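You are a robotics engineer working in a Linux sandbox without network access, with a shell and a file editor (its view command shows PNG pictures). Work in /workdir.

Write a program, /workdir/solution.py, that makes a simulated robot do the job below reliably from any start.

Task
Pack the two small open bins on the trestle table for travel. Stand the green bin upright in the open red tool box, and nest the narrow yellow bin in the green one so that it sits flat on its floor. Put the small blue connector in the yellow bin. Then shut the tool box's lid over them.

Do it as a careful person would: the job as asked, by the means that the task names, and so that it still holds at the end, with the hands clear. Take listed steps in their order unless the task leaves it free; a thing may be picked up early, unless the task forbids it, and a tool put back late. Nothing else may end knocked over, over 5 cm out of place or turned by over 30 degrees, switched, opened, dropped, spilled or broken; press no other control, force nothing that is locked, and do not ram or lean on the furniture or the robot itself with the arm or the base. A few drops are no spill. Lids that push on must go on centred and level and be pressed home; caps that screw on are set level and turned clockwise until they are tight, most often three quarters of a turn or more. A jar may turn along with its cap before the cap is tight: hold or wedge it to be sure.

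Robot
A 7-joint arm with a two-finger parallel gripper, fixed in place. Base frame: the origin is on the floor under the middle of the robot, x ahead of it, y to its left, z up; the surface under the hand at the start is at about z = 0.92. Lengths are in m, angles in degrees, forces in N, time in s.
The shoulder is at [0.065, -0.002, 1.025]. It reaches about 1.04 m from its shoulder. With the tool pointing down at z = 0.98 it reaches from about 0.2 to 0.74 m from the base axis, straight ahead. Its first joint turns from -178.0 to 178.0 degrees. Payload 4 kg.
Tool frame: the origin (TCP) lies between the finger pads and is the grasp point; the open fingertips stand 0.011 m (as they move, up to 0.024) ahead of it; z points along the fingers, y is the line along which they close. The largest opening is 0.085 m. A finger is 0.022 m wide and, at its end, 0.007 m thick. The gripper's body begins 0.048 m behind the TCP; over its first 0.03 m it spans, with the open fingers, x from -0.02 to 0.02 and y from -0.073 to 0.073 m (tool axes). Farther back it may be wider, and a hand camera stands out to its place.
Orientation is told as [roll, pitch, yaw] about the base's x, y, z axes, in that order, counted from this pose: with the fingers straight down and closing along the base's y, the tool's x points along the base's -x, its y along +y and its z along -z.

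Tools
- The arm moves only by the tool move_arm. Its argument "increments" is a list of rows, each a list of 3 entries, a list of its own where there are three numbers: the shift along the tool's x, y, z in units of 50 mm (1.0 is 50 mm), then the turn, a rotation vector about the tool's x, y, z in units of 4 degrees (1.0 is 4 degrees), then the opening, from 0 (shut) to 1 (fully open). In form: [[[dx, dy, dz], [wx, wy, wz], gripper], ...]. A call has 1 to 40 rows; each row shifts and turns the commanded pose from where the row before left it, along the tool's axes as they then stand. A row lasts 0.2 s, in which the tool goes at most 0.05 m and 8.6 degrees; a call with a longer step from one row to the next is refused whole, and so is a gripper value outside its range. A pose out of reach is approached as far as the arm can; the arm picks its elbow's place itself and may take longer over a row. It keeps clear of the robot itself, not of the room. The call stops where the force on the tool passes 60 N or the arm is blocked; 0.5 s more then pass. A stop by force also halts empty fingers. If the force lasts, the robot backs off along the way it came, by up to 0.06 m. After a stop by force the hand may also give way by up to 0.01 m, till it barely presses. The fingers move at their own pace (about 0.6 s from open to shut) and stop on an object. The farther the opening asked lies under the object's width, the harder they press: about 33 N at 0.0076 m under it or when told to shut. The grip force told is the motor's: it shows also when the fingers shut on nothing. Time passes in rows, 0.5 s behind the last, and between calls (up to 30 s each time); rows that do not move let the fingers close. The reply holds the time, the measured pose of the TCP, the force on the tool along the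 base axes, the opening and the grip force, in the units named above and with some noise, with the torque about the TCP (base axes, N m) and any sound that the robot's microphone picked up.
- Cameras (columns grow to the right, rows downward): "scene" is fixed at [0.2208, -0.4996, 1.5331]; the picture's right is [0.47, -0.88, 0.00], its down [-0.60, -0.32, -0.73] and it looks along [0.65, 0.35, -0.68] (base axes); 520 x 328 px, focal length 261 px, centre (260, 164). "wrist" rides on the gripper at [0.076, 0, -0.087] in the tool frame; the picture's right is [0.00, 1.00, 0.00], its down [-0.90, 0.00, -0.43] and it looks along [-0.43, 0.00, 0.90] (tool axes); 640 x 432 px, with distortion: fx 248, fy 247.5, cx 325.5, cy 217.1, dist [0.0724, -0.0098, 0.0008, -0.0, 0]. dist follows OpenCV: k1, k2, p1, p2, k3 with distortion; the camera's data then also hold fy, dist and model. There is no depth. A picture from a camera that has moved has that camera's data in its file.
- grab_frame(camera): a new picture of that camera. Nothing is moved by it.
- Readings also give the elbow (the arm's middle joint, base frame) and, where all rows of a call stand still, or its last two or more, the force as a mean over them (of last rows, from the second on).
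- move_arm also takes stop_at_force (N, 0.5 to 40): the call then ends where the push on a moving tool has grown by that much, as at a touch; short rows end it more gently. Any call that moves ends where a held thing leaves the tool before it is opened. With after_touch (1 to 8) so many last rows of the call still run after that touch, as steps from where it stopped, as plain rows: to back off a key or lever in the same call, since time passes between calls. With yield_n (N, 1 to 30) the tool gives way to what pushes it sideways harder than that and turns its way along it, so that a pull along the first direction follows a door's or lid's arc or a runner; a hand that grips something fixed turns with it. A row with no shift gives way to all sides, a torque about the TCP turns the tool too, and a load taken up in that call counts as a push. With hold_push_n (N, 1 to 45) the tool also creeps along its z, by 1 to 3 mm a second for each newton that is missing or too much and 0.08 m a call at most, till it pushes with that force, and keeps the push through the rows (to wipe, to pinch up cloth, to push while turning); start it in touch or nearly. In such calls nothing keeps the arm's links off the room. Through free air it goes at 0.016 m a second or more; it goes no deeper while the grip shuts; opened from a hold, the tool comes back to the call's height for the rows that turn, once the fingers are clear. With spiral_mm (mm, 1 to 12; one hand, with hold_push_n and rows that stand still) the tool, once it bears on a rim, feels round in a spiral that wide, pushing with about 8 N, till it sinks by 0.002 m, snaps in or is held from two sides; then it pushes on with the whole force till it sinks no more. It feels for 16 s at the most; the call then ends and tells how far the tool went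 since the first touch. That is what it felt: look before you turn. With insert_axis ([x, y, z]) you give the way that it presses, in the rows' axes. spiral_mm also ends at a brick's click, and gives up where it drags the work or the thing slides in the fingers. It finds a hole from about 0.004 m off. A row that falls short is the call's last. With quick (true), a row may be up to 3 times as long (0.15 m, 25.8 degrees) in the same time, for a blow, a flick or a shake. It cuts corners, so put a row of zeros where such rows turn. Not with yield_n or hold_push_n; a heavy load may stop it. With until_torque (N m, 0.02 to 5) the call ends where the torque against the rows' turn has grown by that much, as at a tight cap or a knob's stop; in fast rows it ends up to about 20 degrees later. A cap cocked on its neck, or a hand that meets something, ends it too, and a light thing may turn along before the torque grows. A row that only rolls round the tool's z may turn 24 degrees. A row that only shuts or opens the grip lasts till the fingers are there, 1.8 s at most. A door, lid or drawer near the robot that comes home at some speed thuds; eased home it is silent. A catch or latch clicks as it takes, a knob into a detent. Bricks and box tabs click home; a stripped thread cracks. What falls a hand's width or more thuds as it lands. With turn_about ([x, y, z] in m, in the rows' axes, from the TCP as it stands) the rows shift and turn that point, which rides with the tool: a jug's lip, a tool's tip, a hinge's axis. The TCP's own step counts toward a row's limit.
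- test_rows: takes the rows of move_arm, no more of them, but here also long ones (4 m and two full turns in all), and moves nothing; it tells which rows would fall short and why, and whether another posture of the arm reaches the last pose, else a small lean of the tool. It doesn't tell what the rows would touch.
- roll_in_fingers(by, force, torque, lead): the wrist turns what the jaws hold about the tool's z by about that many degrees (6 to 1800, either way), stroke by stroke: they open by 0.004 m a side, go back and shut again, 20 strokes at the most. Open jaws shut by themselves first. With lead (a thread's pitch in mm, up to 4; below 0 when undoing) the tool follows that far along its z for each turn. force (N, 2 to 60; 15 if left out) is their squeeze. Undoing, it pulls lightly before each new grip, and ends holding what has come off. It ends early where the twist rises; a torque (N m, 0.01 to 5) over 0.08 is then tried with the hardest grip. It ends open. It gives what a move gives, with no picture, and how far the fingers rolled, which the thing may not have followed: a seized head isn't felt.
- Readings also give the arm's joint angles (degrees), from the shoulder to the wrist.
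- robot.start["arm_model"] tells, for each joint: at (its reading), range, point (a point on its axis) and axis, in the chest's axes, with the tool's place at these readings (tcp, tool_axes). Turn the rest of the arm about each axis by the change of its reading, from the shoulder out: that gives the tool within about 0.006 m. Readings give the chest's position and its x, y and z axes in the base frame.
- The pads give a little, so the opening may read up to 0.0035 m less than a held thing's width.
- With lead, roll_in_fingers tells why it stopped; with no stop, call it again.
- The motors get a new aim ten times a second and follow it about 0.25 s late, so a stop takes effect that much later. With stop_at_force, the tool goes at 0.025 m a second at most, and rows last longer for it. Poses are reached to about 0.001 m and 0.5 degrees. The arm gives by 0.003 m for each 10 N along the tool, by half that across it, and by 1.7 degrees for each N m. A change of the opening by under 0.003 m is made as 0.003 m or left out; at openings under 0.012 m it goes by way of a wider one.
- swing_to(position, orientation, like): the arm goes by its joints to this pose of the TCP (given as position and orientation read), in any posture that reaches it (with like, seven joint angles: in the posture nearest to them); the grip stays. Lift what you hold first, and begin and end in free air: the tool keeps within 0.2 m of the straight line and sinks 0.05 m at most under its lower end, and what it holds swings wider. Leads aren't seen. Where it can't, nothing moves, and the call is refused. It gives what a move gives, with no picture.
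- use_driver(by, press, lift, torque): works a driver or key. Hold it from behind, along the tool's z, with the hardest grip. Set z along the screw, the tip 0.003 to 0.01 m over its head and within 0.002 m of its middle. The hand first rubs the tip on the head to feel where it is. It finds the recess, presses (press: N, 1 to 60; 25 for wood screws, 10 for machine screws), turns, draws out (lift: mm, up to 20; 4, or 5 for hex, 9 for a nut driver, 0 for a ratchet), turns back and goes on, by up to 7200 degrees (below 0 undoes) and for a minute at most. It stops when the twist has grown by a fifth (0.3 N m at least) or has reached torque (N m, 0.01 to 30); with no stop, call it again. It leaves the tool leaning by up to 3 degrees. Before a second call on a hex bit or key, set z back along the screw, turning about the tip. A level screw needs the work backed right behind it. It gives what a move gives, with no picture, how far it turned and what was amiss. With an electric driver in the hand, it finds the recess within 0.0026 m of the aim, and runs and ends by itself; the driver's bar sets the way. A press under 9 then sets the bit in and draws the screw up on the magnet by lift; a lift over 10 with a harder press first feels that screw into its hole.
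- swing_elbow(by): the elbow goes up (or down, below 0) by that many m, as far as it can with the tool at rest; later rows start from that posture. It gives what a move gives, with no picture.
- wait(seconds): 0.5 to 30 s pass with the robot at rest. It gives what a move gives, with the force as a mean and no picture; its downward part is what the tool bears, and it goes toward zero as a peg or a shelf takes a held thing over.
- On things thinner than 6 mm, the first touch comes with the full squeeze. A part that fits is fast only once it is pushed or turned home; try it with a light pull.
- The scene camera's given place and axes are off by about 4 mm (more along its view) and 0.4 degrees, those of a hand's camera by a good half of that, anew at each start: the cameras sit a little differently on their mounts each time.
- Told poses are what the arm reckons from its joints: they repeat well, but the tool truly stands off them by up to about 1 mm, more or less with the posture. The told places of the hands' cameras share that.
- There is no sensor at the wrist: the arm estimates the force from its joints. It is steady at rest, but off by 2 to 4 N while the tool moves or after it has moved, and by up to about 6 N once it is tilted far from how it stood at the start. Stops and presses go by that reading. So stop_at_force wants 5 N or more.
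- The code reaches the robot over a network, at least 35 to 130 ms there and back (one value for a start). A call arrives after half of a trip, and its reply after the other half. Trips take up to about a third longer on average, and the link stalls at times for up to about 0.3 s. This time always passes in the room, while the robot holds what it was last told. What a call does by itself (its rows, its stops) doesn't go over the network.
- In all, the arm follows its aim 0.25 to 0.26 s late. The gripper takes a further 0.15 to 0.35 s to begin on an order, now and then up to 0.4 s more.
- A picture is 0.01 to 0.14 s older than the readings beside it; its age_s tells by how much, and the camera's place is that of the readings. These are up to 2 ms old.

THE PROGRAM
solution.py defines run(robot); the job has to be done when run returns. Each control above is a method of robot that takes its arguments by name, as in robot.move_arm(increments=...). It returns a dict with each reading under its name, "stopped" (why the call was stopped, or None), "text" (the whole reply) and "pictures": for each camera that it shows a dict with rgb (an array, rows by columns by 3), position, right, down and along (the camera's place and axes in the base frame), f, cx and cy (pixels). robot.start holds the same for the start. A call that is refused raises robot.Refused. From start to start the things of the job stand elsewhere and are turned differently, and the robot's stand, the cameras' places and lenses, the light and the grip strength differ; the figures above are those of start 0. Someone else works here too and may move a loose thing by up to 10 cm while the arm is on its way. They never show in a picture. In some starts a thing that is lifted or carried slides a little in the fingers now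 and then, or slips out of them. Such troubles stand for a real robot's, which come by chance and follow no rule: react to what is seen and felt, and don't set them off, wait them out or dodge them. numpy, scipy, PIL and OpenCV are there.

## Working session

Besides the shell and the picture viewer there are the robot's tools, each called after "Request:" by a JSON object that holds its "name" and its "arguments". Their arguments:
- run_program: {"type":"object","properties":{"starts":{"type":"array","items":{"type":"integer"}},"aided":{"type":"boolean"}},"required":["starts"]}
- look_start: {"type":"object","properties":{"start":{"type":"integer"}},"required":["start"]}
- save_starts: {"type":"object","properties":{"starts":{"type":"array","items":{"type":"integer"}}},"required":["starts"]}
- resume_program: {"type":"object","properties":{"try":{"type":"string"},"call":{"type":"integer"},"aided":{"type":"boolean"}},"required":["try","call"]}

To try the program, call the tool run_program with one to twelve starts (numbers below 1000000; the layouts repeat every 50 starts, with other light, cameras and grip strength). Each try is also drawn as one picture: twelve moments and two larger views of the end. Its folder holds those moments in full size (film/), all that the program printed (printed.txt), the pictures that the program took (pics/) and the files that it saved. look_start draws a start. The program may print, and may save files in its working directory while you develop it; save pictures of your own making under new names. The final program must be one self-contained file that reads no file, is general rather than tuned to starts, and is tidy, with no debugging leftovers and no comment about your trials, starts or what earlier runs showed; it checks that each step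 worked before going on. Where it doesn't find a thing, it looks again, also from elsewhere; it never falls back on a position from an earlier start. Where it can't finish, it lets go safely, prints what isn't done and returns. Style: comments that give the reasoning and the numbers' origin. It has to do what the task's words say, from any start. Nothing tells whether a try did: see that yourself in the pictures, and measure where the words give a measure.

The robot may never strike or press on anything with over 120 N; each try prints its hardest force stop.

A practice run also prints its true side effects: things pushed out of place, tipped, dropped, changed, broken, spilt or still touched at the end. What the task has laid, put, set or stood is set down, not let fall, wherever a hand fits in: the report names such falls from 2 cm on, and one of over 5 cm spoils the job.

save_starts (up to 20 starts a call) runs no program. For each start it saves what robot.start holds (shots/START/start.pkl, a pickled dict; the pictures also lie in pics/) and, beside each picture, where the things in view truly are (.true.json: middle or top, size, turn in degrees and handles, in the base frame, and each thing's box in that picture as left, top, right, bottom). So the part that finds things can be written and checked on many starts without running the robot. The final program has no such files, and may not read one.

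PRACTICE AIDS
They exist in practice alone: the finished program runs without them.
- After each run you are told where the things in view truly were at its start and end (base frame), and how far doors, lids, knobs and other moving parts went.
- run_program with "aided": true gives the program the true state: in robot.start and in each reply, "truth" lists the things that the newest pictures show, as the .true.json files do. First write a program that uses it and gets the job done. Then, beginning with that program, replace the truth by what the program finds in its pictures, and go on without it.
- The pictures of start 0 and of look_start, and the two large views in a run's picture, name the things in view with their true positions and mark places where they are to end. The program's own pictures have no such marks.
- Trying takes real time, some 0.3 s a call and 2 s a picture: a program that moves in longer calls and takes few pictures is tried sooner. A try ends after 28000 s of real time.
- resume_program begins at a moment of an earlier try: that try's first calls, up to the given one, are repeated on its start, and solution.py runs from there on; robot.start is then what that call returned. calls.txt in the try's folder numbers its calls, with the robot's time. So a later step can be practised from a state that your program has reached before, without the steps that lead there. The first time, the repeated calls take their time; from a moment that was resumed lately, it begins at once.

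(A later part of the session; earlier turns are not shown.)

```bash
cd /workdir/dev; cat src/3_arm.py; sed -n 1,300p src/4_job.py
```

```text
# ----------------------------------------------------------------------- arm

# From robot.start["arm_model"]: the shoulder, and the links from there to the TCP.
SHOULDER = np.array([0.06, 0, 1.025])
UPPER_ARM, FOREARM, WRIST = 0.4208, 0.3143, 0.3095
FULL_OPENING = 0.085
LIGHT_TOUCH, FIRM_TOUCH = 6, 10     # N; the force reading drifts by up to 4 N in motion
FINGERS_DOWN = np.diag([-1.0, 1.0, -1.0])


def bearing(place):
    return heading(np.subtract(place, SHOULDER))


def tool_pose(place, spin, lean=np.zeros(3)):
    """Spin is the yaw counted from the arm's own bearing. With the elbow straight up
    the last joint stands at spin - 180, so a spin that stays between 0 and 360 never
    runs into that joint's stops. Lean (a rotation vector) then tips the tool."""
    yaw = Rotation.from_euler("z", spin + bearing(place), degrees=True)
    return frame(place, (Rotation.from_rotvec(lean, degrees=True) * yaw).as_matrix() @ FINGERS_DOWN)


def lean_of(pose):
    return angle_between(-Z, pose[:3, 2])


def tool_parts(pose):
    """The place, spin and lean of a tool pose."""
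    lean = unit(np.cross(-Z, pose[:3, 2])) * lean_of(pose)
    yaw = heading(-Rotation.from_rotvec(-lean, degrees=True).apply(pose[:3, 0]))
    return pose[:3, 3], (yaw - bearing(pose[:3, 3])) % 360, lean


def outward_axis(place):
    """A turn about this axis points the fingers away from the robot, which adds reach."""
    return apply(turn(Z, bearing(place)), -Y)


def reachable(pose):
    """Keeps the elbow bent by 24 degrees (it won't straighten past 21) and the
    other joints some degrees off their stops."""
    wrist = pose[:3, 3] - WRIST * pose[:3, 2] - SHOULDER
    span = norm(wrist)
    if not (0.27 < span < UPPER_ARM + FOREARM - 0.0155 and 15 < tool_parts(pose)[1] < 345):
        return False
    along = wrist / span
    up = Z - along * along[2]
    part = (UPPER_ARM ** 2 - FOREARM ** 2 + span ** 2) / (2 * span)
    elbow = part * along + np.sqrt(UPPER_ARM ** 2 - part ** 2) * up / norm(up)
    return angle_between(wrist - elbow, pose[:3, 2]) < 114


def within_reach(pose, about=None, axis=None):
    """The pose, leaned outward as little as the arm needs; about the TCP if not told."""
    about = pose[:3, 3] if about is None else about
    axis = outward_axis(about) if axis is None else axis * np.sign(axis @ outward_axis(about))
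    leaned = (turn(axis, degrees, about) @ pose for degrees in np.arange(0, 40, 0.5))
    return next(filter(reachable, leaned), pose)


def backed(pose, distance):
    """The tool drawn back along its fingers."""
    return within_reach(pose @ frame(-distance * Z))


class Arm:
    """Moves the tool through poses. Rows count from the commanded pose, which the
    readings miss by up to a millimetre, so that pose is kept here as the aim."""

    def __init__(self, robot):
        self.robot = robot
        self.opening = FULL_OPENING
        self.note(robot.start)
        self.aim = self.pose

    def note(self, reply):
        axes = Rotation.from_euler("xyz", reply["orientation"], degrees=True).as_matrix()
        self.pose = frame(reply["position"], axes @ FINGERS_DOWN)
        self.width = reply["grip_width"]
        self.stopped = (reply.get("stopped") or "").split(";")[0].split(": ")[-1]

    def row(self, start, end):
        step = inv(start) @ end
        return [(step[:3, 3] / 0.05).tolist(), (rotation_vector(step) / 4).tolist(),
                self.opening / FULL_OPENING]

    def run(self, goals, pace, **options):
        """Goes through the goals, at most pace m a row, till something stops it."""
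        poses = [self.aim]
        for goal in goals:
            start, end = tool_parts(poses[-1]), tool_parts(goal)
            # A degree moves the far end of a held bin by 3 mm; 7.5 keeps under a row's limit.
            degrees = abs(end[1] - start[1]) + abs(bearing(end[0]) - bearing(start[0])) + norm(end[2] - start[2])
            count = int(max(norm(end[0] - start[0]) / pace, degrees / min(pace / 0.003, 7.5))) + 1
            poses += [tool_pose(*(a + (b - a) * k / count for a, b in zip(start, end)))
                      for k in range(1, count + 1)]
        for first in range(0, len(poses) - 1, 40):
            part = poses[first:first + 41]
            self.note(self.robot.move_arm(increments=[self.row(a, b) for a, b in zip(part, part[1:])], **options))
            self.aim = self.pose if self.stopped else part[-1]
            if self.stopped:
                return

    def go(self, *goals, pace=0.035):
        """A move through free air. A stop leaves the commanded pose known only to
        some mm; that shows here, as a miss that stays, and is made good."""
        for _ in range(2):
            self.run(goals, pace)
            if self.stopped:
                raise Setback(self.stopped)
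            if not close(self.pose, self.aim, 0.002, 0.7):
                self.note(self.robot.wait(seconds=0.5))     # after a brisk move it is still settling
            if close(self.pose, self.aim, 0.003, 1.5):
                return
            self.aim, goals = self.pose, goals[-1:]
        raise Setback("the arm fell short of its aim")

    def feel(self, *goals, pace=0.005, touch=FIRM_TOUCH):
        """A move between the things; it ends at a push of touch N, and tells if it did not."""
        self.run(goals, pace, stop_at_force=touch)
        return not self.stopped

    def grip(self, opening):
        self.opening = opening
        self.note(self.robot.move_arm(increments=[self.row(self.aim, self.aim)] * 2))

    def swing(self, goal):
        """Goes to a fingers-down pose by the joints, into the posture with the elbow straight up."""
        place, spin, _ = tool_parts(goal)
        self.note(self.robot.swing_to(position=place.tolist(), orientation=[0, 0, spin + bearing(place)],
                                      like=[bearing(place), 5, 0, 85, 0, 90, spin - 180]))
        self.aim = goal if close(self.pose, goal, 0.004, 2) else self.pose


# ----------------------------------------------------------------------- job

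CRUISE = 1.11           # TCP height at which the empty hand passes 0.08 m over the box
LOOK_HEIGHT = 1.17      # about as high as the wrist can hold the fingers straight down
PINCH_DEPTH = 0.030     # most of a 37.5 mm pad, which keeps a bin from sagging
STAND_OFF = 0.046       # so far back from a grasp the fingertips are 16 mm clear of a wall
STEEPEST = 45           # the hand's lean at which its camera comes down to its fingertips
TRIES = 6
# Where to look from, as the yard's aside and ahead: the yard itself, over the box's
# front wall, and beside the yard on the side where nothing tall stands.
LOOKOUTS = ((0.04, 0.28), (0.04, 0.13), (0.24, 0.23))

# The lid's way down, as rows of: its angle; the hand's lean; the finger that bears
# on it (1 upper, -1 lower); the edge that it bears on, as mm from the hinge and mm
# over the rim; how far the fingertip reaches past that edge. The hinge's friction
# holds the lid down to about 60 degrees, so the upper finger pulls it by its tab.
# From there it sinks by itself, and the lower finger bears it: first under its rim,
# then under the tab, where the finger is not trapped when the lid is shut.
LID_WAY = ((100, 55, 1, 218, 30, 18), (80, 48, 1, 218, 30, 20), (60, 42, 1, 218, 30, 22),
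           (45, 42, -1, 202, 2, 14), (14, 45, -1, 202, 2, 12), (6, 45, -1, 218, 22, 14),
           (-1.5, 45, -1, 218, 22, 14))
LID_SINKS = 45          # under this angle the lid has sunk till it rests on something
LID_OPENING = 0.06      # spans the lid's 39 mm at every lean of that table
TAB_X = -0.033

#DEV
TRACE = []
def trace(*a):
    TRACE.append(str(len(LOG) - 1) + ' ' + ' '.join(('[' + ' '.join('%.1f' % v for v in x) + ']') if isinstance(x, np.ndarray) else '%.2f' % x if isinstance(x, float) else str(x) for x in a))
def show(T):
    return np.r_[T[:3, 3] * 1000, rotation_vector(T)].round(1)
def versus(thing):
    for t in next((r[2] for r in LOG[::-1] if r[0] in ('grab_frame', 'start'))).get('truth') or []:
        n = t['name']
        if n == 'parts bin': n = 'green bin' if sorted(t['size'])[1] > 0.1 else 'yellow bin'
        if {'battery connector': 'blue connector'}.get(n, n) == thing.name and thing.pose is not None:
            c = thing.middle + (thing.pose[:3, 1] * 0.0016 if 'box' in n else 0)
            return 'err [%.1f %.1f %.1f] yaw %.1f tilt %.1f/%d' % (*((c - t['centre']) * 1000), (heading(thing.pose[:3, 0]) - t['yaw'] + 180) % 360 - 180, angle_between(thing.pose[:3, 2], Z), t['tilt'])
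    return ''
#END


class Job:
    def __init__(self, robot):
        self.robot, self.arm, self.camera = robot, Arm(robot), Camera()
        self.box = Thing("red tool box", RED, tool_box(), BOX_FLOOR)
        self.lid = Thing("lid", RED, box_lid())
        self.green = Thing("green bin", GREEN, parts_bin(98, 75, 80, ledge_from=-45, front=44), BIN_FLOOR)
        self.yellow = Thing("yellow bin", YELLOW, parts_bin(83, 35, 55, ledge_from=-21, front=30.5), BIN_FLOOR)
        self.plug = Thing("blue connector", BLUE, connector())
        self.things = (self.box, self.lid, self.green, self.yellow, self.plug)
        self.lid_angle = LID_OPEN
        self.views = []         # pictures from above, which also show where there is room
        self.failed_grasps = []
        self.held = None
        self.hold = None        # the held thing's pose, seen from the arm's aim
        self.picked_at = None
        self.trail = []         # the way back out from between the things

    def scenery(self, *but):
        return [thing for thing in self.things if thing.pose is not None and thing not in but]

    def level_under(self, thing, place):
        """What the thing would stand on at a place: a larger one's floor, or the table."""
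        return max((other.pose[2, 3] + other.floor for other in self.scenery(self.held)
                    if other.floor and other.shape.size[0] > thing.shape.size[0]
                    and other.tilt < 1 and other.encloses(place)), default=TABLE_TOP)

    def yard(self, height, aside=0.04, ahead=0.28):
        """The place in front of the box where the hand turns: a held bin sweeps 0.18 m
        around it, so it lies that far from the box's front wall."""
        return np.append(apply(self.box.pose, np.array([aside, -ahead, 0]))[:2], height)

    # ---- seeing

    def view_of(self, shot):
        view = View(shot, self.camera)
        view.hide_body(hand(round(self.arm.width / MM)).edges[:-3], self.arm.pose)
        return view

    def look(self):
        if self.held:
            self.held.pose = self.arm.aim @ self.hold
        return self.view_of(self.robot.grab_frame(camera="wrist")["pictures"]["wrist"])

    def look_around(self, place, spins):
        views = []
        for spin in spins:
            self.arm.go(within_reach(tool_pose(place, spin)))
            views.append(self.look())
        return views

    def look_down(self):
        """Two pictures between wide open fingers, 0.07 m apart for depth."""
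        self.arm.grip(FULL_OPENING)
        view, (place, spin, _) = self.look(), tool_parts(self.arm.aim)
        return [view] + self.look_around(place + apply(turn(Z, bearing(place)), -0.07 * X), [spin])

    def fit(self, thing, views, guesses, moves=None, least=0.45):
        """Fits a thing from each guess and takes the pose that has most edges met and
        fewest missed. If none meets the least share, it keeps its pose. A right fit
        misses only edges in deep shade; one that is a cm off misses most."""
        before, fits = thing.pose, []
        for guess in guesses:
            thing.pose = guess
            share, hits = refine(views, {thing: sliding(guess) if moves is None else moves}, self.scenery())[thing]
            trace('fit', thing.name[:6], share, int(hits), show(inv(guess) @ thing.pose), versus(thing))
            if share >= least and hits >= 8:
                fits.append((3 * hits - 2 * (hits / share - hits), thing.pose))
        thing.pose = max(fits, key=lambda pair: pair[0])[1] if fits else before
        return bool(fits)

    def track(self, thing, views, moves=None, least=0.45):
        """Refits a thing from where it was, and from where its colour draws it."""
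        steps = sliding(thing.pose) if moves is None else moves
        score = colour_score(views, thing.colour, [thing.shape.outline])
        drawn = climb(score, thing.pose, steps, (0.4, 0.15))[1]
        guesses = [thing.pose] if close(drawn, thing.pose, 0.008, 4) else [thing.pose, drawn]
        return self.fit(thing, views, guesses, moves, least)

    def level_out(self, thing, views):
        """A free fit errs by up to 4 mm and 3 degrees, and nothing here is thin enough
        to prop a thing by so little. So one found nearly flat is refitted as flat."""
        k = np.abs(thing.pose[2, :3]).argmax()
        up = thing.pose[:3, k] * np.sign(thing.pose[2, k])
        flat = turn(unit(np.cross(up, Z)), angle_between(up, Z), thing.middle) @ thing.pose
        flat = raised(flat, self.level_under(thing, thing.middle) - thing.heights(flat)[0])
        if close(flat, thing.pose, 0.007, 5):
            thing.pose = flat
            self.fit(thing, views, [flat])

    def search(self, thing, views, least=0.45, sides=(np.eye(4),)):
        """Finds a thing that rests on something level, upright if no other sides are
        given. The colours can't tell its two ends apart, the edges can."""
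        thing.pose = None
        poses = [pose for lying in sides
                 for pose in level_poses(views, thing, functools.partial(self.level_under, thing), lying)]
        guesses = [turn(Z, flip, apply(pose, thing.shape.middle)) @ pose for pose in poses for flip in (0, 180)]
        return self.fit(thing, views, guesses, least=least)

    def search_any_way_up(self, thing, views):
        """Finds a thing that may have fallen; its upright fit is one guess among others."""
        if thing is self.plug:
            return self.search(thing, views, sides=(np.eye(4), turn(X, 90), turn(Y, 90)))
        upright = [thing.pose] if self.search(thing, views) else []
        if self.fit(thing, views, upright + tumbled_poses(views, thing), LOOSE):
            self.level_out(thing, views)
        return thing.pose is not None

    def place_box(self, pose):
        self.box.pose, self.lid.pose = pose, lid_at(pose, self.lid_angle)

    def find_box(self, views):
        outlines = [self.box.shape.outline, apply(lid_at(np.eye(4), self.lid_angle), self.lid.shape.outline)]
        poses = level_poses(views, self.box, lambda _: TABLE_TOP, outlines=outlines)
        if poses:
            self.place_box(poses[0])
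        return bool(poses)

    def survey(self):
        """Finds the box and the things, and the hand camera's mounting error with them:
        that error turns with the hand while the things stay where they are."""
        pictures, place = self.robot.start["pictures"], np.append(self.arm.pose[:2, 3], LOOK_HEIGHT)
        views = [View(pictures["scene"], Camera()), self.view_of(pictures["wrist"])]
        self.arm.swing(tool_pose(place, 40))
        self.arm.opening = 0.024
        if not self.find_box(views) and not self.find_box(self.look_around(place, (270, 180, 110, 40))):
            raise Setback("the red tool box is nowhere to be seen")
        self.views = views[1:] + self.look_around(self.yard(LOOK_HEIGHT), (40, 110, 180, 270))
        self.find_box(self.views)
        refine(self.views, {self.box: sliding(self.box.pose)}, self.scenery(), self.camera, (10, 8, 5, 3, 2))
        self.place_box(self.box.pose)
        found = [self.box] + [thing for thing in (self.green, self.yellow) if self.search(thing, self.views)]
        fits = refine(self.views, {thing: sliding(thing.pose) for thing in found}, self.scenery(), self.camera)
        trace('survey', show(self.camera.error), np.array([f[0] * 100 for f in fits.values()]), versus(self.box))
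        if fits[self.box][0] < 0.3:
            raise Setback("the red thing on the table doesn't fit the tool box")
        self.place_box(self.box.pose)
        self.search(self.plug, self.views)

    def look_from(self, lookout):
        place, spin = self.yard(LOOK_HEIGHT, *lookout), tool_parts(self.arm.aim)[1]
        self.travel(within_reach(tool_pose(place, spin)))
        return self.look_around(place, (270, 180, 90) if spin > 180 else (90, 180, 270))

    def check_box(self, views=()):
        """Refits the box and its lid, adding a slanting view that shows both whole.
        A box that seems to have moved by much more than 0.1 m is a false find."""
        place, before = self.yard(LOOK_HEIGHT), self.box.pose
        self.travel(tool_pose(place, 90, STEEPEST * outward_axis(place)))
        views, guesses = [*views, self.look()], [before]
        if self.find_box(views) and close(self.box.pose, before, 0.15, 30):
            guesses.append(self.box.pose)
        self.place_box(before)
        self.fit(self.box, views, guesses, least=0.3)
        score = colour_score(views[-1:], RED, [self.lid.shape.outline])
        likeliest = max(range(0, LID_OPEN + 1, 4), key=lambda angle: score(lid_at(self.box.pose, angle)))
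        guesses = [lid_at(self.box.pose, angle) for angle in (self.lid_angle, likeliest)]
        self.lid.pose = guesses[1]
        self.fit(self.lid, views[-1:], guesses, HINGED, least=0.3)
        self.lid_angle = -rotation_vector(inv(self.box.pose) @ self.lid.pose)[0]
        trace('lid', likeliest, self.lid_angle)
        return views

    def survey_again(self):
        """Checks everything from the yard. A thing that has moved is only taken as
        found if it clearly stands upright; else it is looked for when its turn comes."""
        self.views = self.check_box(self.look_from(LOOKOUTS[0]))
        if self.lid_angle > LID_SINKS:
            for thing in (self.green, self.yellow, self.plug):
                if thing.pose is None or not self.track(thing, self.views):
                    self.search(thing, self.views, least=0.65)

    def locate(self, thing):
        """Looks for a thing from one lookout after the other. It takes two of them to
        see into the box well enough to tell which way up a bin lies there."""
        self.views = self.check_box(self.look_from(LOOKOUTS[0]))
        for lookout in LOOKOUTS[1:]:
            self.views += self.look_from(lookout)
            if self.search_any_way_up(thing, self.views):
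                return
        raise Setback(f"the {thing.name} is nowhere to be seen")

    # ---- moving about

    def safe_height(self, tool):
        """The TCP's height at which the hand and its load pass 0.05 m over the things:
        a bin then clears them even if it has slid to the end of the pads and sags."""
        lowest = apply(tool, hand(0).corners)[:, 2].min()
        if self.held:
            lowest = min(lowest, self.held.heights(tool @ self.hold)[0])
        highest = max(thing.heights()[1] for thing in self.scenery(self.held, self.lid))
        return max(CRUISE, highest + 0.05 + tool[2, 3] - lowest)

    def travel(self, goal):
        """Goes up, across and down; wide turns are made in the yard."""
        if not reachable(goal):
            raise Setback("a place is out of the arm's reach")
        (here, spin, lean), (there, new_spin, new_lean) = tool_parts(self.arm.aim), tool_parts(goal)
        height = max(here[2], there[2], self.safe_height(self.arm.aim), self.safe_height(goal))
        way = [tool_pose((*here[:2], height), spin, lean)]
        if abs(new_spin - spin) > 30:
            way += [tool_pose(self.yard(height), spin), tool_pose(self.yard(height), new_spin)]
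        way += [tool_pose((*there[:2], height), new_spin, new_lean)]
        self.arm.go(*map(within_reach, way), goal)

    def creep(self, *goals, pace=0.005):
        """A guarded move between the things, noted so that it can be undone."""
        for goal in goals:
            self.trail.append(self.arm.aim)
            if not self.arm.feel(goal, pace=pace):
                raise Setback(self.arm.stopped)

    def back_out(self):
        trail, self.trail = self.trail, []
        self.arm.feel(*reversed(trail))

    def clutter(self, points):
        """How many of the points may lie in something unknown: at least two pictures
        show them, and none of them against the table or one of the job's things."""
        labels = []
        for view in self.views:
            local = apply(inv(view.pose), points)
            labels.append(np.where(local[:, 2] > 0.02, view.lookup(view.label, view.pixels(local), HIDDEN), HIDDEN))
        labels = np.array(labels)
        return (((labels == OTHER).sum(0) >= 2) & np.isin(labels, (OTHER, HIDDEN)).all(0)).sum()

    def roomiest(self, options, obstacles):
        """The best of some (tool pose, opening, cost). A cost of 1 weighs as much as
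        1 mm less room, and room beyond 8 mm, twice the errors, is worth nothing more."""
        best = (-np.inf, None, None)
        for pose, opening, cost in sorted(options, key=lambda option: option[2]):
            if 8 - cost > best[0] and reachable(pose) and lean_of(pose) < STEEPEST + 1:
                shape = hand(round(opening / MM))
                way = [backed(pose, distance) for distance in (0, 0.02, 0.04)]
                room = min(clearance(shape, p, obstacles, 0.008) for p in way) / MM
                if room > 1 and apply(pose, shape.corners)[:, 2].min() > TABLE_TOP + 0.002:
                    worth = room - cost - 0.1 * self.clutter(apply(pose, shape.points))
                    if worth > best[0]: note = np.array([room, cost, self.clutter(apply(pose, shape.points)), tool_parts(pose)[1], norm(tool_parts(pose)[2])])  #DEV
                    best = max(best, (worth, pose, opening), key=lambda option: option[0])
        if best[1] is None:
            raise Setback("there is no room for the hand")
        trace('roomiest room/cost/clutter/spin/lean', note, best[2] * 1000)
        return best[1:]

    # ---- taking hold

    def wall_grasps(self, thing):
        """Pinches of a bin's tall wall, best at its middle, where the bin hangs level."""
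        top = thing.shape.corners.max(0)
        for along, depth, opening, yaw in itertools.product(
                (0, 0.015, -0.015), (PINCH_DEPTH, 0.022, 0.016), (0.024, 0.014), (0, 180)):
            tcp = (along, top[1] - WALL / 2, top[2] - depth + fingertip(WALL))
            pose = thing.pose @ frame(tcp, FINGERS_DOWN) @ turn(Z, yaw)
            cost = (abs(along) / 4 + (PINCH_DEPTH - depth) / 4 + (0.024 - opening) / 5) / MM
            yield pose, opening, cost + abs(tool_parts(pose)[1] - 180) / 180

    def ledge_grasps(self, thing):
        """Pinches across the ledge on either end, for a bin whose tall wall can't be
```

```bash
cd /workdir/dev; sed -n 300,620p src/4_job.py; cat devwrap.py inject.py sub.py
```

```text
        """Pinches across the ledge on either end, for a bin whose tall wall can't be
        reached. The hand may swivel there, so that even a bin on its side can be taken."""
        length, width, height = thing.shape.corners.max(0)
        start = thing.shape.corners[thing.shape.corners[:, 2] > height - MM, 1].min()
        for end, along, swivel, depth, yaw in itertools.product(
                (1, -1), (0.15, 0.4, 0.65), range(-66, 67, 22), (0.025, 0.016), (90, -90)):
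            point = frame((end * (length - LEDGE / 2), start + along * (width - start), height - WALL / 2))
            pose = thing.pose @ point @ turn(X, swivel) @ turn(Z, yaw) @ frame(axes=FINGERS_DOWN)
            pose = pose @ frame((depth - fingertip(LEDGE)) * Z)
            # The further the pinch is from the bin's middle, the more its weight twists it.
            cost = 8 + 2 * abs(along - 0.4) + (0.025 - depth) / MM / 4 + max(abs(swivel), lean_of(pose)) / 10
            yield pose, LEDGE + 0.016, cost + abs(tool_parts(pose)[1] - 180) / 180

    def plug_grasps(self, thing):
        """Grips across the connector, best across its flat sides and from straight
        above, with the fingertips 4 mm over what it stands on."""
        tips = np.append(thing.middle[:2], thing.heights()[0] + 0.004)
        level_axes = [k for k in range(3) if abs(thing.pose[2, k]) < 0.6]
        for k, yaw, lean, play in itertools.product(level_axes, (90, -90), (0, 15, -15, 30, -30), (0.016, 0.008)):
            width = thing.shape.size[k]
            pose = frame(tips) @ turn(Z, heading(thing.pose[:3, k]) + yaw) @ frame(axes=FINGERS_DOWN)
            # Leaning lowers a corner of the 22 mm wide fingertips.
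            pose = raised(pose @ turn(Y, lean), 0.011 * abs(np.sin(np.radians(lean))))
            pose = within_reach(pose @ frame(-fingertip(width) * Z), tips)
            cost = 2 * (k != 1) + abs(lean) / 8 + (0.016 - play) / MM / 4
            yield pose, width + play, cost + abs(tool_parts(pose)[1] - 180) / 180

    def approach(self, thing):
        """Brings the open fingers just over the thing and returns the grasp. Someone
        may move the thing meanwhile, so two pictures in a row have to agree."""
        kinds = (self.plug_grasps,) if thing is self.plug else (self.wall_grasps, self.ledge_grasps)
        for _ in range(TRIES):
            options = [(pose, opening, cost + 6 * sum(close(pose, f, 0.008, 10) for f in self.failed_grasps))
                       for kind in kinds for pose, opening, cost in kind(thing)]
            grasp, self.arm.opening = self.roomiest(options, self.scenery(*[self.plug] * (thing is self.plug)))
            on_thing, planned = inv(thing.pose) @ grasp, thing.pose
            ready = backed(grasp, STAND_OFF)
            self.travel(within_reach(raised(ready, max(CRUISE - ready[2, 3], 0.03))))
            view = self.look()
            if not self.track(thing, [view]) and not self.search(thing, [view], least=0.65):
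                break
            if close(thing.pose, planned, 0.008, 10):
                planned = thing.pose
                self.arm.go(backed(planned @ on_thing, STAND_OFF), pace=0.015)
                if self.track(thing, [self.look()]) and close(thing.pose, planned, 0.004, 6):
                    return thing.pose @ on_thing
        raise Setback(f"the {thing.name} is not where it was a moment before")

    def pick(self, thing):
        """Grips the thing and lifts it a little, to see that it comes and how it hangs."""
        grasp, opening = self.approach(thing), self.arm.opening
        self.failed_grasps.append(grasp)
        self.creep(grasp)
        self.arm.grip(0)
        trace('grip', self.arm.width * 1000)
        hold = inv(self.arm.aim) @ thing.pose
        by_ledge = thing is not self.plug and abs(hold[1, 0]) > 0.7    # the fingers close along the bin
        thickest = 0.024 if thing is self.plug else LEDGE if by_ledge else WALL
        if not WALL / 2 < self.arm.width < thickest + 0.004:
            self.arm.grip(opening)
            raise Setback(f"the fingers didn't shut on the {thing.name}")
        self.held, self.hold, self.picked_at, self.trail = thing, hold, self.arm.aim, []
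        self.failed_grasps.pop()
        self.arm.go(within_reach(raised(self.arm.aim, 0.015)), pace=0.008)
        if by_ledge:
            raise Setback(f"the {thing.name} has to be stood on the table to take it by its tall wall")
        self.check_hold()

    def check_hold(self):
        """Measures how a bin lies in the fingers and returns the picture. Flat pads keep
        it square, so it can only slide and swivel in their plane. The connector is
        mostly hidden there; it is small enough to be set down by touch however it lies."""
        thing, view = self.held, self.look()
        if self.arm.width < WALL / 2:
            raise Setback(f"the {thing.name} has slipped out")
        if thing is not self.plug:
            moves = freedom((10, 0.7, 10), (0, 10, 0.5), about=apply(inv(self.hold), 0.012 * Z))
            if not self.fit(thing, [view], [thing.pose], moves, least=0.7):
                if not self.track(thing, [view], moves, least=0.55):
                    raise Setback(f"the {thing.name} couldn't be measured in the fingers")
            self.hold = inv(self.arm.aim) @ thing.pose
            trace('hold', show(self.hold), self.arm.width * 1000)
        return view

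    # ---- putting down

    def holding_at(self, pose):
        """The tool pose that holds the thing at a pose, leaned about its foot if need be."""
        tool = pose @ inv(self.hold)
        foot = apply(pose, apply(inv(pose), tool[:3, 3]) * (1, 1, 0))
        return within_reach(tool, foot, pose[:3, 0])

    def release(self, opening):
        """Opens the fingers, draws them out, and measures where the thing has ended up."""
        thing = self.held
        thing.pose, self.held, self.trail = self.arm.aim @ self.hold, None, []
        self.arm.grip(opening)
        self.arm.feel(backed(self.arm.aim, PINCH_DEPTH + 0.005))
        self.arm.go(within_reach(raised(self.arm.aim, max(CRUISE - self.arm.aim[2, 3], 0))), pace=0.02)
        views = self.look_down()
        if thing is not self.plug and self.fit(thing, views, [thing.pose], LOOSE):
            self.level_out(thing, views)
        else:
            self.search_any_way_up(thing, views)

    def touch_down(self, tool, pace):
        """Goes on till the thing touches, at most to 0.01 m below where that is due."""
        self.trail.append(self.arm.aim)
        self.arm.feel(raised(tool, -0.01), pace=pace, touch=LIGHT_TOUCH)
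        trace('set down', (self.arm.pose[2, 3] - tool[2, 3]) * 1000, self.arm.stopped)
        if self.arm.width < WALL / 2:
            raise Setback(f"the {self.held.name} has slipped out")

    def set_down(self, tool, last):
        """A stop takes 0.25 s, so the last bit is slow enough to keep the touch light."""
        self.creep(within_reach(raised(tool, last)))
        self.touch_down(tool, pace=0.001)
        if self.arm.pose[2, 3] > tool[2, 3] + last:
            raise Setback(f"the {self.held.name} has met something too early")

    def bare_spot(self):
        """The tool pose that stands the held thing on bare table near the yard. Where
        the hand can't lean far enough, a bin is set on its edge and rocks upright.
        The last resort is the place that the thing was taken from."""
        thing, opening = self.held, self.arm.width + 0.009
        options = [(self.picked_at, opening, 20)]
        for aside, ahead, yaw in itertools.product((-0.1, -0.03, 0.04, 0.11), (0.22, 0.26, 0.3), range(0, 360, 30)):
            pose = frame(self.yard(TABLE_TOP, aside, ahead)) @ turn(Z, heading(self.box.pose[:3, 0]) + yaw)
            room = clearance(thing.shape, pose, self.scenery(thing), 0.03)
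            if room > 0.005:
                tool = pose @ inv(self.hold)
                tool = turn(unit(np.cross(Z, tool[:3, 2])), max(lean_of(tool) - STEEPEST, 0), pose[:3, 3]) @ tool
                tool = raised(tool, TABLE_TOP - thing.heights(tool @ self.hold)[0])
                # A leaning hand is kept over the yard, which is known to be free.
                astray = norm((apply(tool, -0.15 * Z) - self.yard(0))[:2])
                cost = (0.03 - room) / 0.005 + astray / 0.03 + 0.1 * self.clutter(apply(pose, thing.shape.points))
                options.append((tool, opening, cost))
        return self.roomiest(options, self.scenery(thing))[0]

    def steer(self, container, pose, tolerance):
        """Brings the held bin to a pose within a container. Both are measured in one
        picture, so that the camera's and the arm's errors drop out between them."""
        for _ in range(4):
            tool = self.holding_at(container.pose @ pose)
            wanted = inv(container.pose) @ tool @ self.hold
            trace('room', clearance(hand(4), tool, self.scenery(self.held)) * 1000)
            self.creep(tool)
            seen = self.fit(container, [self.check_hold()], [container.pose], freedom((3, 3, 0.1), (0, 0, 1)))
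            if not seen and self.held.heights()[0] > container.heights()[1]:
                raise Setback(f"the {container.name} is not where it was")
            miss = inv(wanted) @ inv(container.pose) @ self.held.pose
            trace('steer', show(miss))
            # Along the bin is where room is short; across and up 3 mm more will do.
            if abs(miss[0, 3]) < tolerance and close(miss, np.eye(4), tolerance + 0.003, 1.5):
                return
        raise Setback(f"the {self.held.name} doesn't follow the hand")

    def stand_green(self):
        # The tall wall faces the robot, the nearest grip for the arm, and the bin sits
        # 5 mm toward the hinge, which leaves 23 mm for the outer finger.
        seat = frame((0, 0.005, BOX_FLOOR)) @ turn(Z, 180)
        self.pick(self.green)
        self.travel(self.holding_at(self.box.pose @ raised(seat, 0.13)))
        self.check_hold()
        self.steer(self.box, raised(seat, 0.1), 0.003)
        self.steer(self.box, raised(seat, 0.025), 0.003)
        self.set_down(self.holding_at(self.box.pose @ seat), last=0.008)
        self.release(0.013)

    def nest_yellow(self):
        """The green bin's ledges are 168 mm apart and the yellow one's span 166 mm, but
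        below them it is only 163 mm long. So it goes in tipped by 5 degrees with its
        ribbed end first, shifts that end under the ledge, and only then levels out."""
        across = -0.012     # keeps the outer knuckle off the green bin's tall wall

        def tipped(sunk):
            return frame((0, across, 0.078)) @ turn(Y, 5) @ frame((-0.0015, 0, -sunk))

        self.pick(self.yellow)
        self.travel(self.holding_at(self.green.pose @ tipped(-0.055)))
        self.check_hold()
        self.steer(self.green, tipped(-0.02), 0.0007)
        self.steer(self.green, tipped(0.018), 0.0012)
        self.steer(self.green, tipped(0.052), 0.0015)
        way = [frame(0.004 * X) @ tipped(0.053), frame((0.003, across, 0.014))]
        self.creep(*(self.holding_at(self.green.pose @ pose) for pose in way), pace=0.003)
        self.steer(self.green, frame((0, across, 0.013)), 0.003)
        self.set_down(self.holding_at(self.green.pose @ frame((0, across, BIN_FLOOR))), last=0.008)
        self.release(0.013)

    def put_plug(self):
        self.pick(self.plug)
        foot = np.append(self.plug.middle[:2], self.plug.heights()[0])
        grip, opening = frame(-foot) @ self.arm.aim, self.arm.width + 0.009
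        options = []
        for along, across, yaw in itertools.product((0, 0.02, -0.02), (0, 0.006, -0.006), range(0, 360, 15)):
            spot = apply(self.yellow.pose, np.array([along, across, BIN_FLOOR]))
            upright = frame(spot) @ turn(Z, yaw + heading(self.yellow.pose[:3, 0]) - heading(grip[:3, 0])) @ grip
            pose = within_reach(upright, spot)
            options.append((pose, opening, abs(along) / 0.02 + abs(across) / 0.012
                            + angle_between(pose[:3, 2], upright[:3, 2]) / 4))
        tool, _ = self.roomiest(options, self.scenery(self.plug))
        in_bin = inv(self.yellow.pose) @ tool
        self.travel(within_reach(raised(backed(tool, 0.04), 0.07)))
        if not self.fit(self.yellow, [self.check_hold()], [self.yellow.pose]):
            raise Setback("the yellow bin is not where it was")
        tool = within_reach(self.yellow.pose @ in_bin)
        self.creep(backed(tool, 0.04))
        self.set_down(tool, last=0.02)
        self.release(opening)

    # ---- the lid

    def lid_grip(self, angle):
        """The tool pose that has the lid's front edge between its fingers at an angle."""
        leans, places = [], []
        for at, lean, finger, out, over, past in LID_WAY:
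            tipped = turn(X, lean + at)[:3, :3]
            ahead, upward = tipped @ -Z, tipped @ Y
            places.append(np.array([TAB_X, -out * MM, over * MM]) - finger * LID_OPENING / 2 * upward
                          + (past * MM - fingertip(LID_OPENING)) * ahead)
            leans.append(lean)
        *place, lean = (np.interp(-angle, [-row[0] for row in LID_WAY], column)
                        for column in (*np.transpose(places), leans))
        axes = (self.box.pose @ turn(X, lean) @ turn(Z, 180))[:3, :3] @ FINGERS_DOWN
        return frame(apply(lid_at(self.box.pose, angle), np.array(place)), axes)

    def shut_lid(self):
        self.arm.opening = LID_OPENING
        self.check_box()
        if self.lid_angle < LID_SINKS:
            raise Setback("something keeps the lid from going down")
        # The fingers come in along their own line, 8 mm clear of the tab.
        first = self.lid_grip(self.lid_angle)
        first = frame(0.008 * first[:3, 1] * np.sign(first[2, 1])) @ first
        self.arm.go(first @ frame(-0.07 * Z))
        self.creep(first)
        angles = np.linspace(self.lid_angle, LID_WAY[-1][0], int(self.lid_angle / 2) + 2)
        # Bearing the lid takes only a few N, so only a jam passes 20 N.
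        self.arm.feel(*map(self.lid_grip, angles), pace=0.008, touch=20)
        self.trail = []
        self.arm.go(self.arm.aim @ frame(-0.04 * Z), pace=0.008)
        self.lid_angle = 0
        self.arm.go(raised(self.arm.aim, 0.08))
        self.check_box()

    # ---- the whole job

    def stands_in(self, thing, container):
        if thing.pose is None or container.pose is None or thing is self.held:
            return False
        gap = thing.heights()[0] - container.pose[2, 3] - container.floor
        return container.encloses(thing.middle) and abs(gap) < 0.002 and (thing is self.plug or thing.tilt < 1)

    def to_do(self):
        """The steps that are still open, in order: a name, the thing to move and how."""
        placings = ((self.green, self.box, self.stand_green), (self.yellow, self.green, self.nest_yellow),
                    (self.plug, self.yellow, self.put_plug))
        steps = [(f"the {thing.name} is not in the {container.name}", thing, step)
                 for thing, container, step in placings if not self.stands_in(thing, container)]
        return steps if self.lid_angle < 2 else steps + [("the lid is not shut", self.lid, self.shut_lid)]

    def let_go(self):
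        """Gets the hand out from between the things and sets what it holds on the table,
        by touch alone. A thing that has slipped out has to be found anew."""
        self.arm.grip(self.arm.opening)
        if self.held and self.arm.width < WALL / 2:
            self.held.pose, self.held = None, None
        self.back_out()
        if self.held:
            tool = self.bare_spot()
            self.travel(within_reach(raised(tool, 0.06)))
            self.touch_down(tool, pace=0.002)
            self.release(self.arm.width + 0.009)

    def pack(self):
        """Does the first open step till none is left, or the same thing keeps going wrong."""
        self.survey()
        setbacks, upset = collections.Counter(), False
        for _ in range(5 * TRIES):
            try:
                if upset:
                    self.let_go()
                    self.survey_again()     # whatever was touched may stand elsewhere
                    upset = False
                if not self.to_do():
                    return
                _, thing, step = self.to_do()[0]
                if thing.pose is None:
                    self.locate(thing)
                else:
                    step()
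            except Setback as setback:
                setbacks[str(setback)] += 1
                trace('SETBACK', setback)
                if setbacks[str(setback)] == TRIES:
                    raise
                print(f"Trying again: {setback}.")
                upset = True


def run(robot):
    job = Job(robot)
    for stage in (job.pack, job.let_go):
        try:
            stage()
        except (Setback, robot.Refused) as setback:
            print(f"Giving up: {setback}.")
    missing = [name for name, _, _ in job.to_do()]
    print("Not done: " + "; ".join(missing) + "." if missing else "Done.")


# ---- development wrapper (not part of the final program)
import pickle as _pickle, traceback as _tb
_run = run
LOG = []
class _Spy:
    def __init__(s, r):
        s.r, s.start, s.Refused = r, r.start, r.Refused
        LOG.append(('start', {}, r.start))
    def __getattr__(s, n):
        def f(**k):
            try:
                out = getattr(s.r, n)(**k)
            except Exception as e:
                LOG.append((n, k, {'refused': str(e)})); raise
            LOG.append((n, k, out)); return out
        return f
def run(robot):
    try:
        _run(_Spy(robot))
    except Exception:
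        print(_tb.format_exc()[-900:])
    finally:
        _pickle.dump(LOG, open('log.pkl', 'wb'))
        if 'TRACE' in globals(): open('trace.txt', 'w').write('\n'.join(TRACE))

# ---- injected drops (development only)
import zlib as _z
_oi = Job.__init__
def _ni(s, r):
    _oi(s, r); r.__dict__['job'] = s
Job.__init__ = _ni
_og = _Spy.__getattr__
_S = {}
def _ng(s, n):
    f = _og(s, n)
    if n != 'move_arm': return f
    def g(**k):
        job = s.__dict__.get('job')
        if not _S:
            rs = np.random.RandomState((_z.crc32(np.round(s.start['position'], 2).tobytes()) + SEED) % 2**31)
            _S.update(who=WHO[rs.randint(len(WHO))], y=rs.uniform(*YR), done=False)
        if job and job.held and job.held.name.startswith(_S['who']) and not _S['done']:
            pose, rows = job.arm.aim, k['increments']
            for i, r in enumerate(rows):
                pose = pose @ twist(np.r_[np.array(r[0]) * .05, np.radians(4) * np.array(r[1])])
                p = apply(inv(job.box.pose) @ pose @ job.hold, job.held.shape.middle)
                if p[1] > _S['y'] and p[2] > 0.09 and abs(p[0]) < 0.2:
                    _S['done'] = True; trace('INJECT', _S['who'], p * 1000)
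                    o = (job.arm.width + 0.012) / FULL_OPENING
                    z = [[0, 0, 0], [0, 0, 0], o]
                    f(**{**k, 'increments': rows[:i + 1][-40:]})
                    f(increments=[z] * 6)
                    out = dict(f(increments=[z[:2] + [0]] * 2)); out['stopped'] = 'the held thing left the tool'
                    LOG[-3:] = [('move_arm', k, out)]
                    return out
        return f(**k)
    return g
_Spy.__getattr__ = _ng
def sub(path, pairs):
    path='/workdir/dev/src/'+path
    s=open(path).read()
    for a,b in pairs:
        if isinstance(a,tuple):
            assert s.count(a[0])==1,(path,a,s.count(a[0]))
            i=s.index(a[0]); j=s.index(a[1],i) if a[1] else len(s); s=s[:i]+b+s[j:]
        else:
            assert s.count(a)==1,(path,a,s.count(a)); s=s.replace(a,b)
    open(path,'w').write(s)
```

```bash
cd /workdir; ls; ls runs 2>/dev/null | tail -30; cat dev/summ.py; cat dev/calls.py; cat dev/lib.py
```

```text
dev
pics
runs
shots
solution.py
start0
011_start3
011_start4
011_start5
011_start6
011_start7
011_start8
011_start9
012_start14
012_start15
012_start16
012_start17
013_start18
013_start19
013_start20
013_start21
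013_start22
013_start23
013_start24
013_start25
013_start26
013_start27
014_start18
014_start19
014_start20
014_start24
014_start27
015_start19
015_start23
015_start25
015_start28
from lib import *
import re
for d in sorted(glob.glob(f'/workdir/runs/{sys.argv[1]}_start*'),key=lambda s:int(s.split('start')[1])):
    L=pickle.load(open(d+'/log.pkl','rb')); T=open(d+'/trace.txt').read().split('\n'); th={}
    ev=[]
    for i,(n,k,r) in enumerate(L):
        new=truths(r)
        th.update(new)
    s=' '.join('%s z%.3f t%d'%(n[0],th[n]['centre'][2],th[n]['tilt']) for n in('green','yellow','plug') if n in th)
    if 'plug' in th and 'yellow' in th: s+=' d%.0f'%(1000*norm(np.subtract(th['plug']['centre'],th['yellow']['centre'])[:2]))
    print(d.split('/')[-1],s,'| down',' '.join(t.split()[3]+('*' if len(t.split())>4 else '') for t in T if ' set down' in t),'| room',' '.join('%.0f'%float(t.split()[2]) for t in T if t.split()[1]=='room'),'| rm',' '.join(t.split()[3][1:] for t in T if ' roomiest' in t),'| lid',[t.split()[3] for t in T if t.split()[1]=='lid'])
    for t in T:
        if 'SETBACK' in t:
            i=int(t.split()[0]); j=max(k for k in range(i+1) if 'position' in L[k][2])
            print('    ',t,L[j][2]['position'],'t',L[j][2]['time'])
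    for i,(n,k,r) in enumerate(L):
        if r.get('stopped') and 'left the tool' not in r['stopped'] and k.get('stop_at_force')!=6: print('     STOP',i,r['stopped'][:70],r['force'])
from lib import *
L=pickle.load(open(f'/workdir/runs/{sys.argv[1]}/log.pkl','rb'))
a,b=int(sys.argv[2]),int(sys.argv[3])
for i,(n,k,r) in list(enumerate(L))[a:b]:
    if 'position' in r: print(i,n,len(k.get('increments',[])),r['position'],r['orientation'],'F',r['force'],'w',r['grip_width'],'t',r['time'],r.get('stopped') or '',r['joint angles'] if len(sys.argv)>4 else '', r.get('sounds',r.get('sound','')))
    else:
        th=truths(r); print(i,n,r.get('refused',''),{n:(th[n]['centre'],th[n]['yaw'],th[n]['tilt']) for n in('green','yellow','plug') if n in th})
import copy,time,pickle,json,sys,os,glob
os.environ.setdefault('OMP_NUM_THREADS','1'); os.environ.setdefault('OPENBLAS_NUM_THREADS','1')
exec(''.join(open(f).read() for f in sorted(glob.glob('/workdir/dev/src/*.py'))))
np.set_printoptions(suppress=True,precision=2,linewidth=170)
def truths(r):
    th={}
    for t in r.get('truth') or []:
        n=t['name']
        if n=='parts bin': n='green' if sorted(t['size'])[1]>0.1 else 'yellow'
        th[{'battery connector':'plug','red tool box':'box','red tool box lid':'lid','red tool box inside':'inside'}.get(n,n)]=t
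    return th
def overlay(view,things,s=1.5,lab=False):
    im=(255*(np.clip(view.rgb,0,255)/255)**.65)[:,:,::-1].astype(np.uint8)
    if lab: im=np.array([(0,0,0),(200,200,200),(0,0,255),(0,220,255),(0,160,0),(255,0,0),(120,60,120)],np.uint8)[view.label]
    im=cv2.resize(im,None,fx=s,fy=s,interpolation=cv2.INTER_CUBIC)
    things=[t for t in things if t.pose is not None]
    for t in things:
        p,f,n,_,c=find_edges(view,t,[o for o in things if o is not t],3)
        b=copy.copy(view); b.rgb=np.random.RandomState(0).rand(*view.rgb.shape).astype(np.float32)*1e5; b.label=np.full_like(view.label,t.colour)
        for u,v in view.pixels(apply(inv(view.pose)@t.pose,find_edges(b,t,[o for o in things if o is not t],8)[0])): cv2.circle(im,(int((u+.5)*s),int((v+.5)*s)),1,(255,60,0),-1)
        uv=view.pixels(apply(inv(view.pose)@t.pose,p))
        for (u,v),m in zip(uv,np.abs(((uv-f)*n).sum(1))): cv2.circle(im,(int((u+.5)*s),int((v+.5)*s)),1,(255,255,0) if m<1 else (255,0,255),-1)
    return im
def grid(ims,n,out='/workdir/dev/c.png'):
    ims=[cv2.resize(i,ims[0].shape[1::-1]) for i in ims]
    while len(ims)%n: ims.append(ims[0]*0)
    cv2.imwrite(out,np.vstack([np.hstack(ims[k:k+n]) for k in range(0,len(ims),n)]))
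def logviews(run):
    L=pickle.load(open(f'/workdir/runs/{run}/log.pkl','rb'))
    class R: start=L[0][2]
    arm=Arm(R); cam=Camera(); out=[]
    for i,(n,k,r) in enumerate(L):
        if 'position' in r: arm.note(r)
        if 'wrist' in r.get('pictures',{}):
            v=View(r['pictures']['wrist'],cam); v.hide_body(hand(round(arm.width*1000)).edges[:-3],arm.pose); v.truth=truths(r); v.call=i; v.tool=arm.pose; v.width=arm.width; out.append(v)
    return L,out,cam
```

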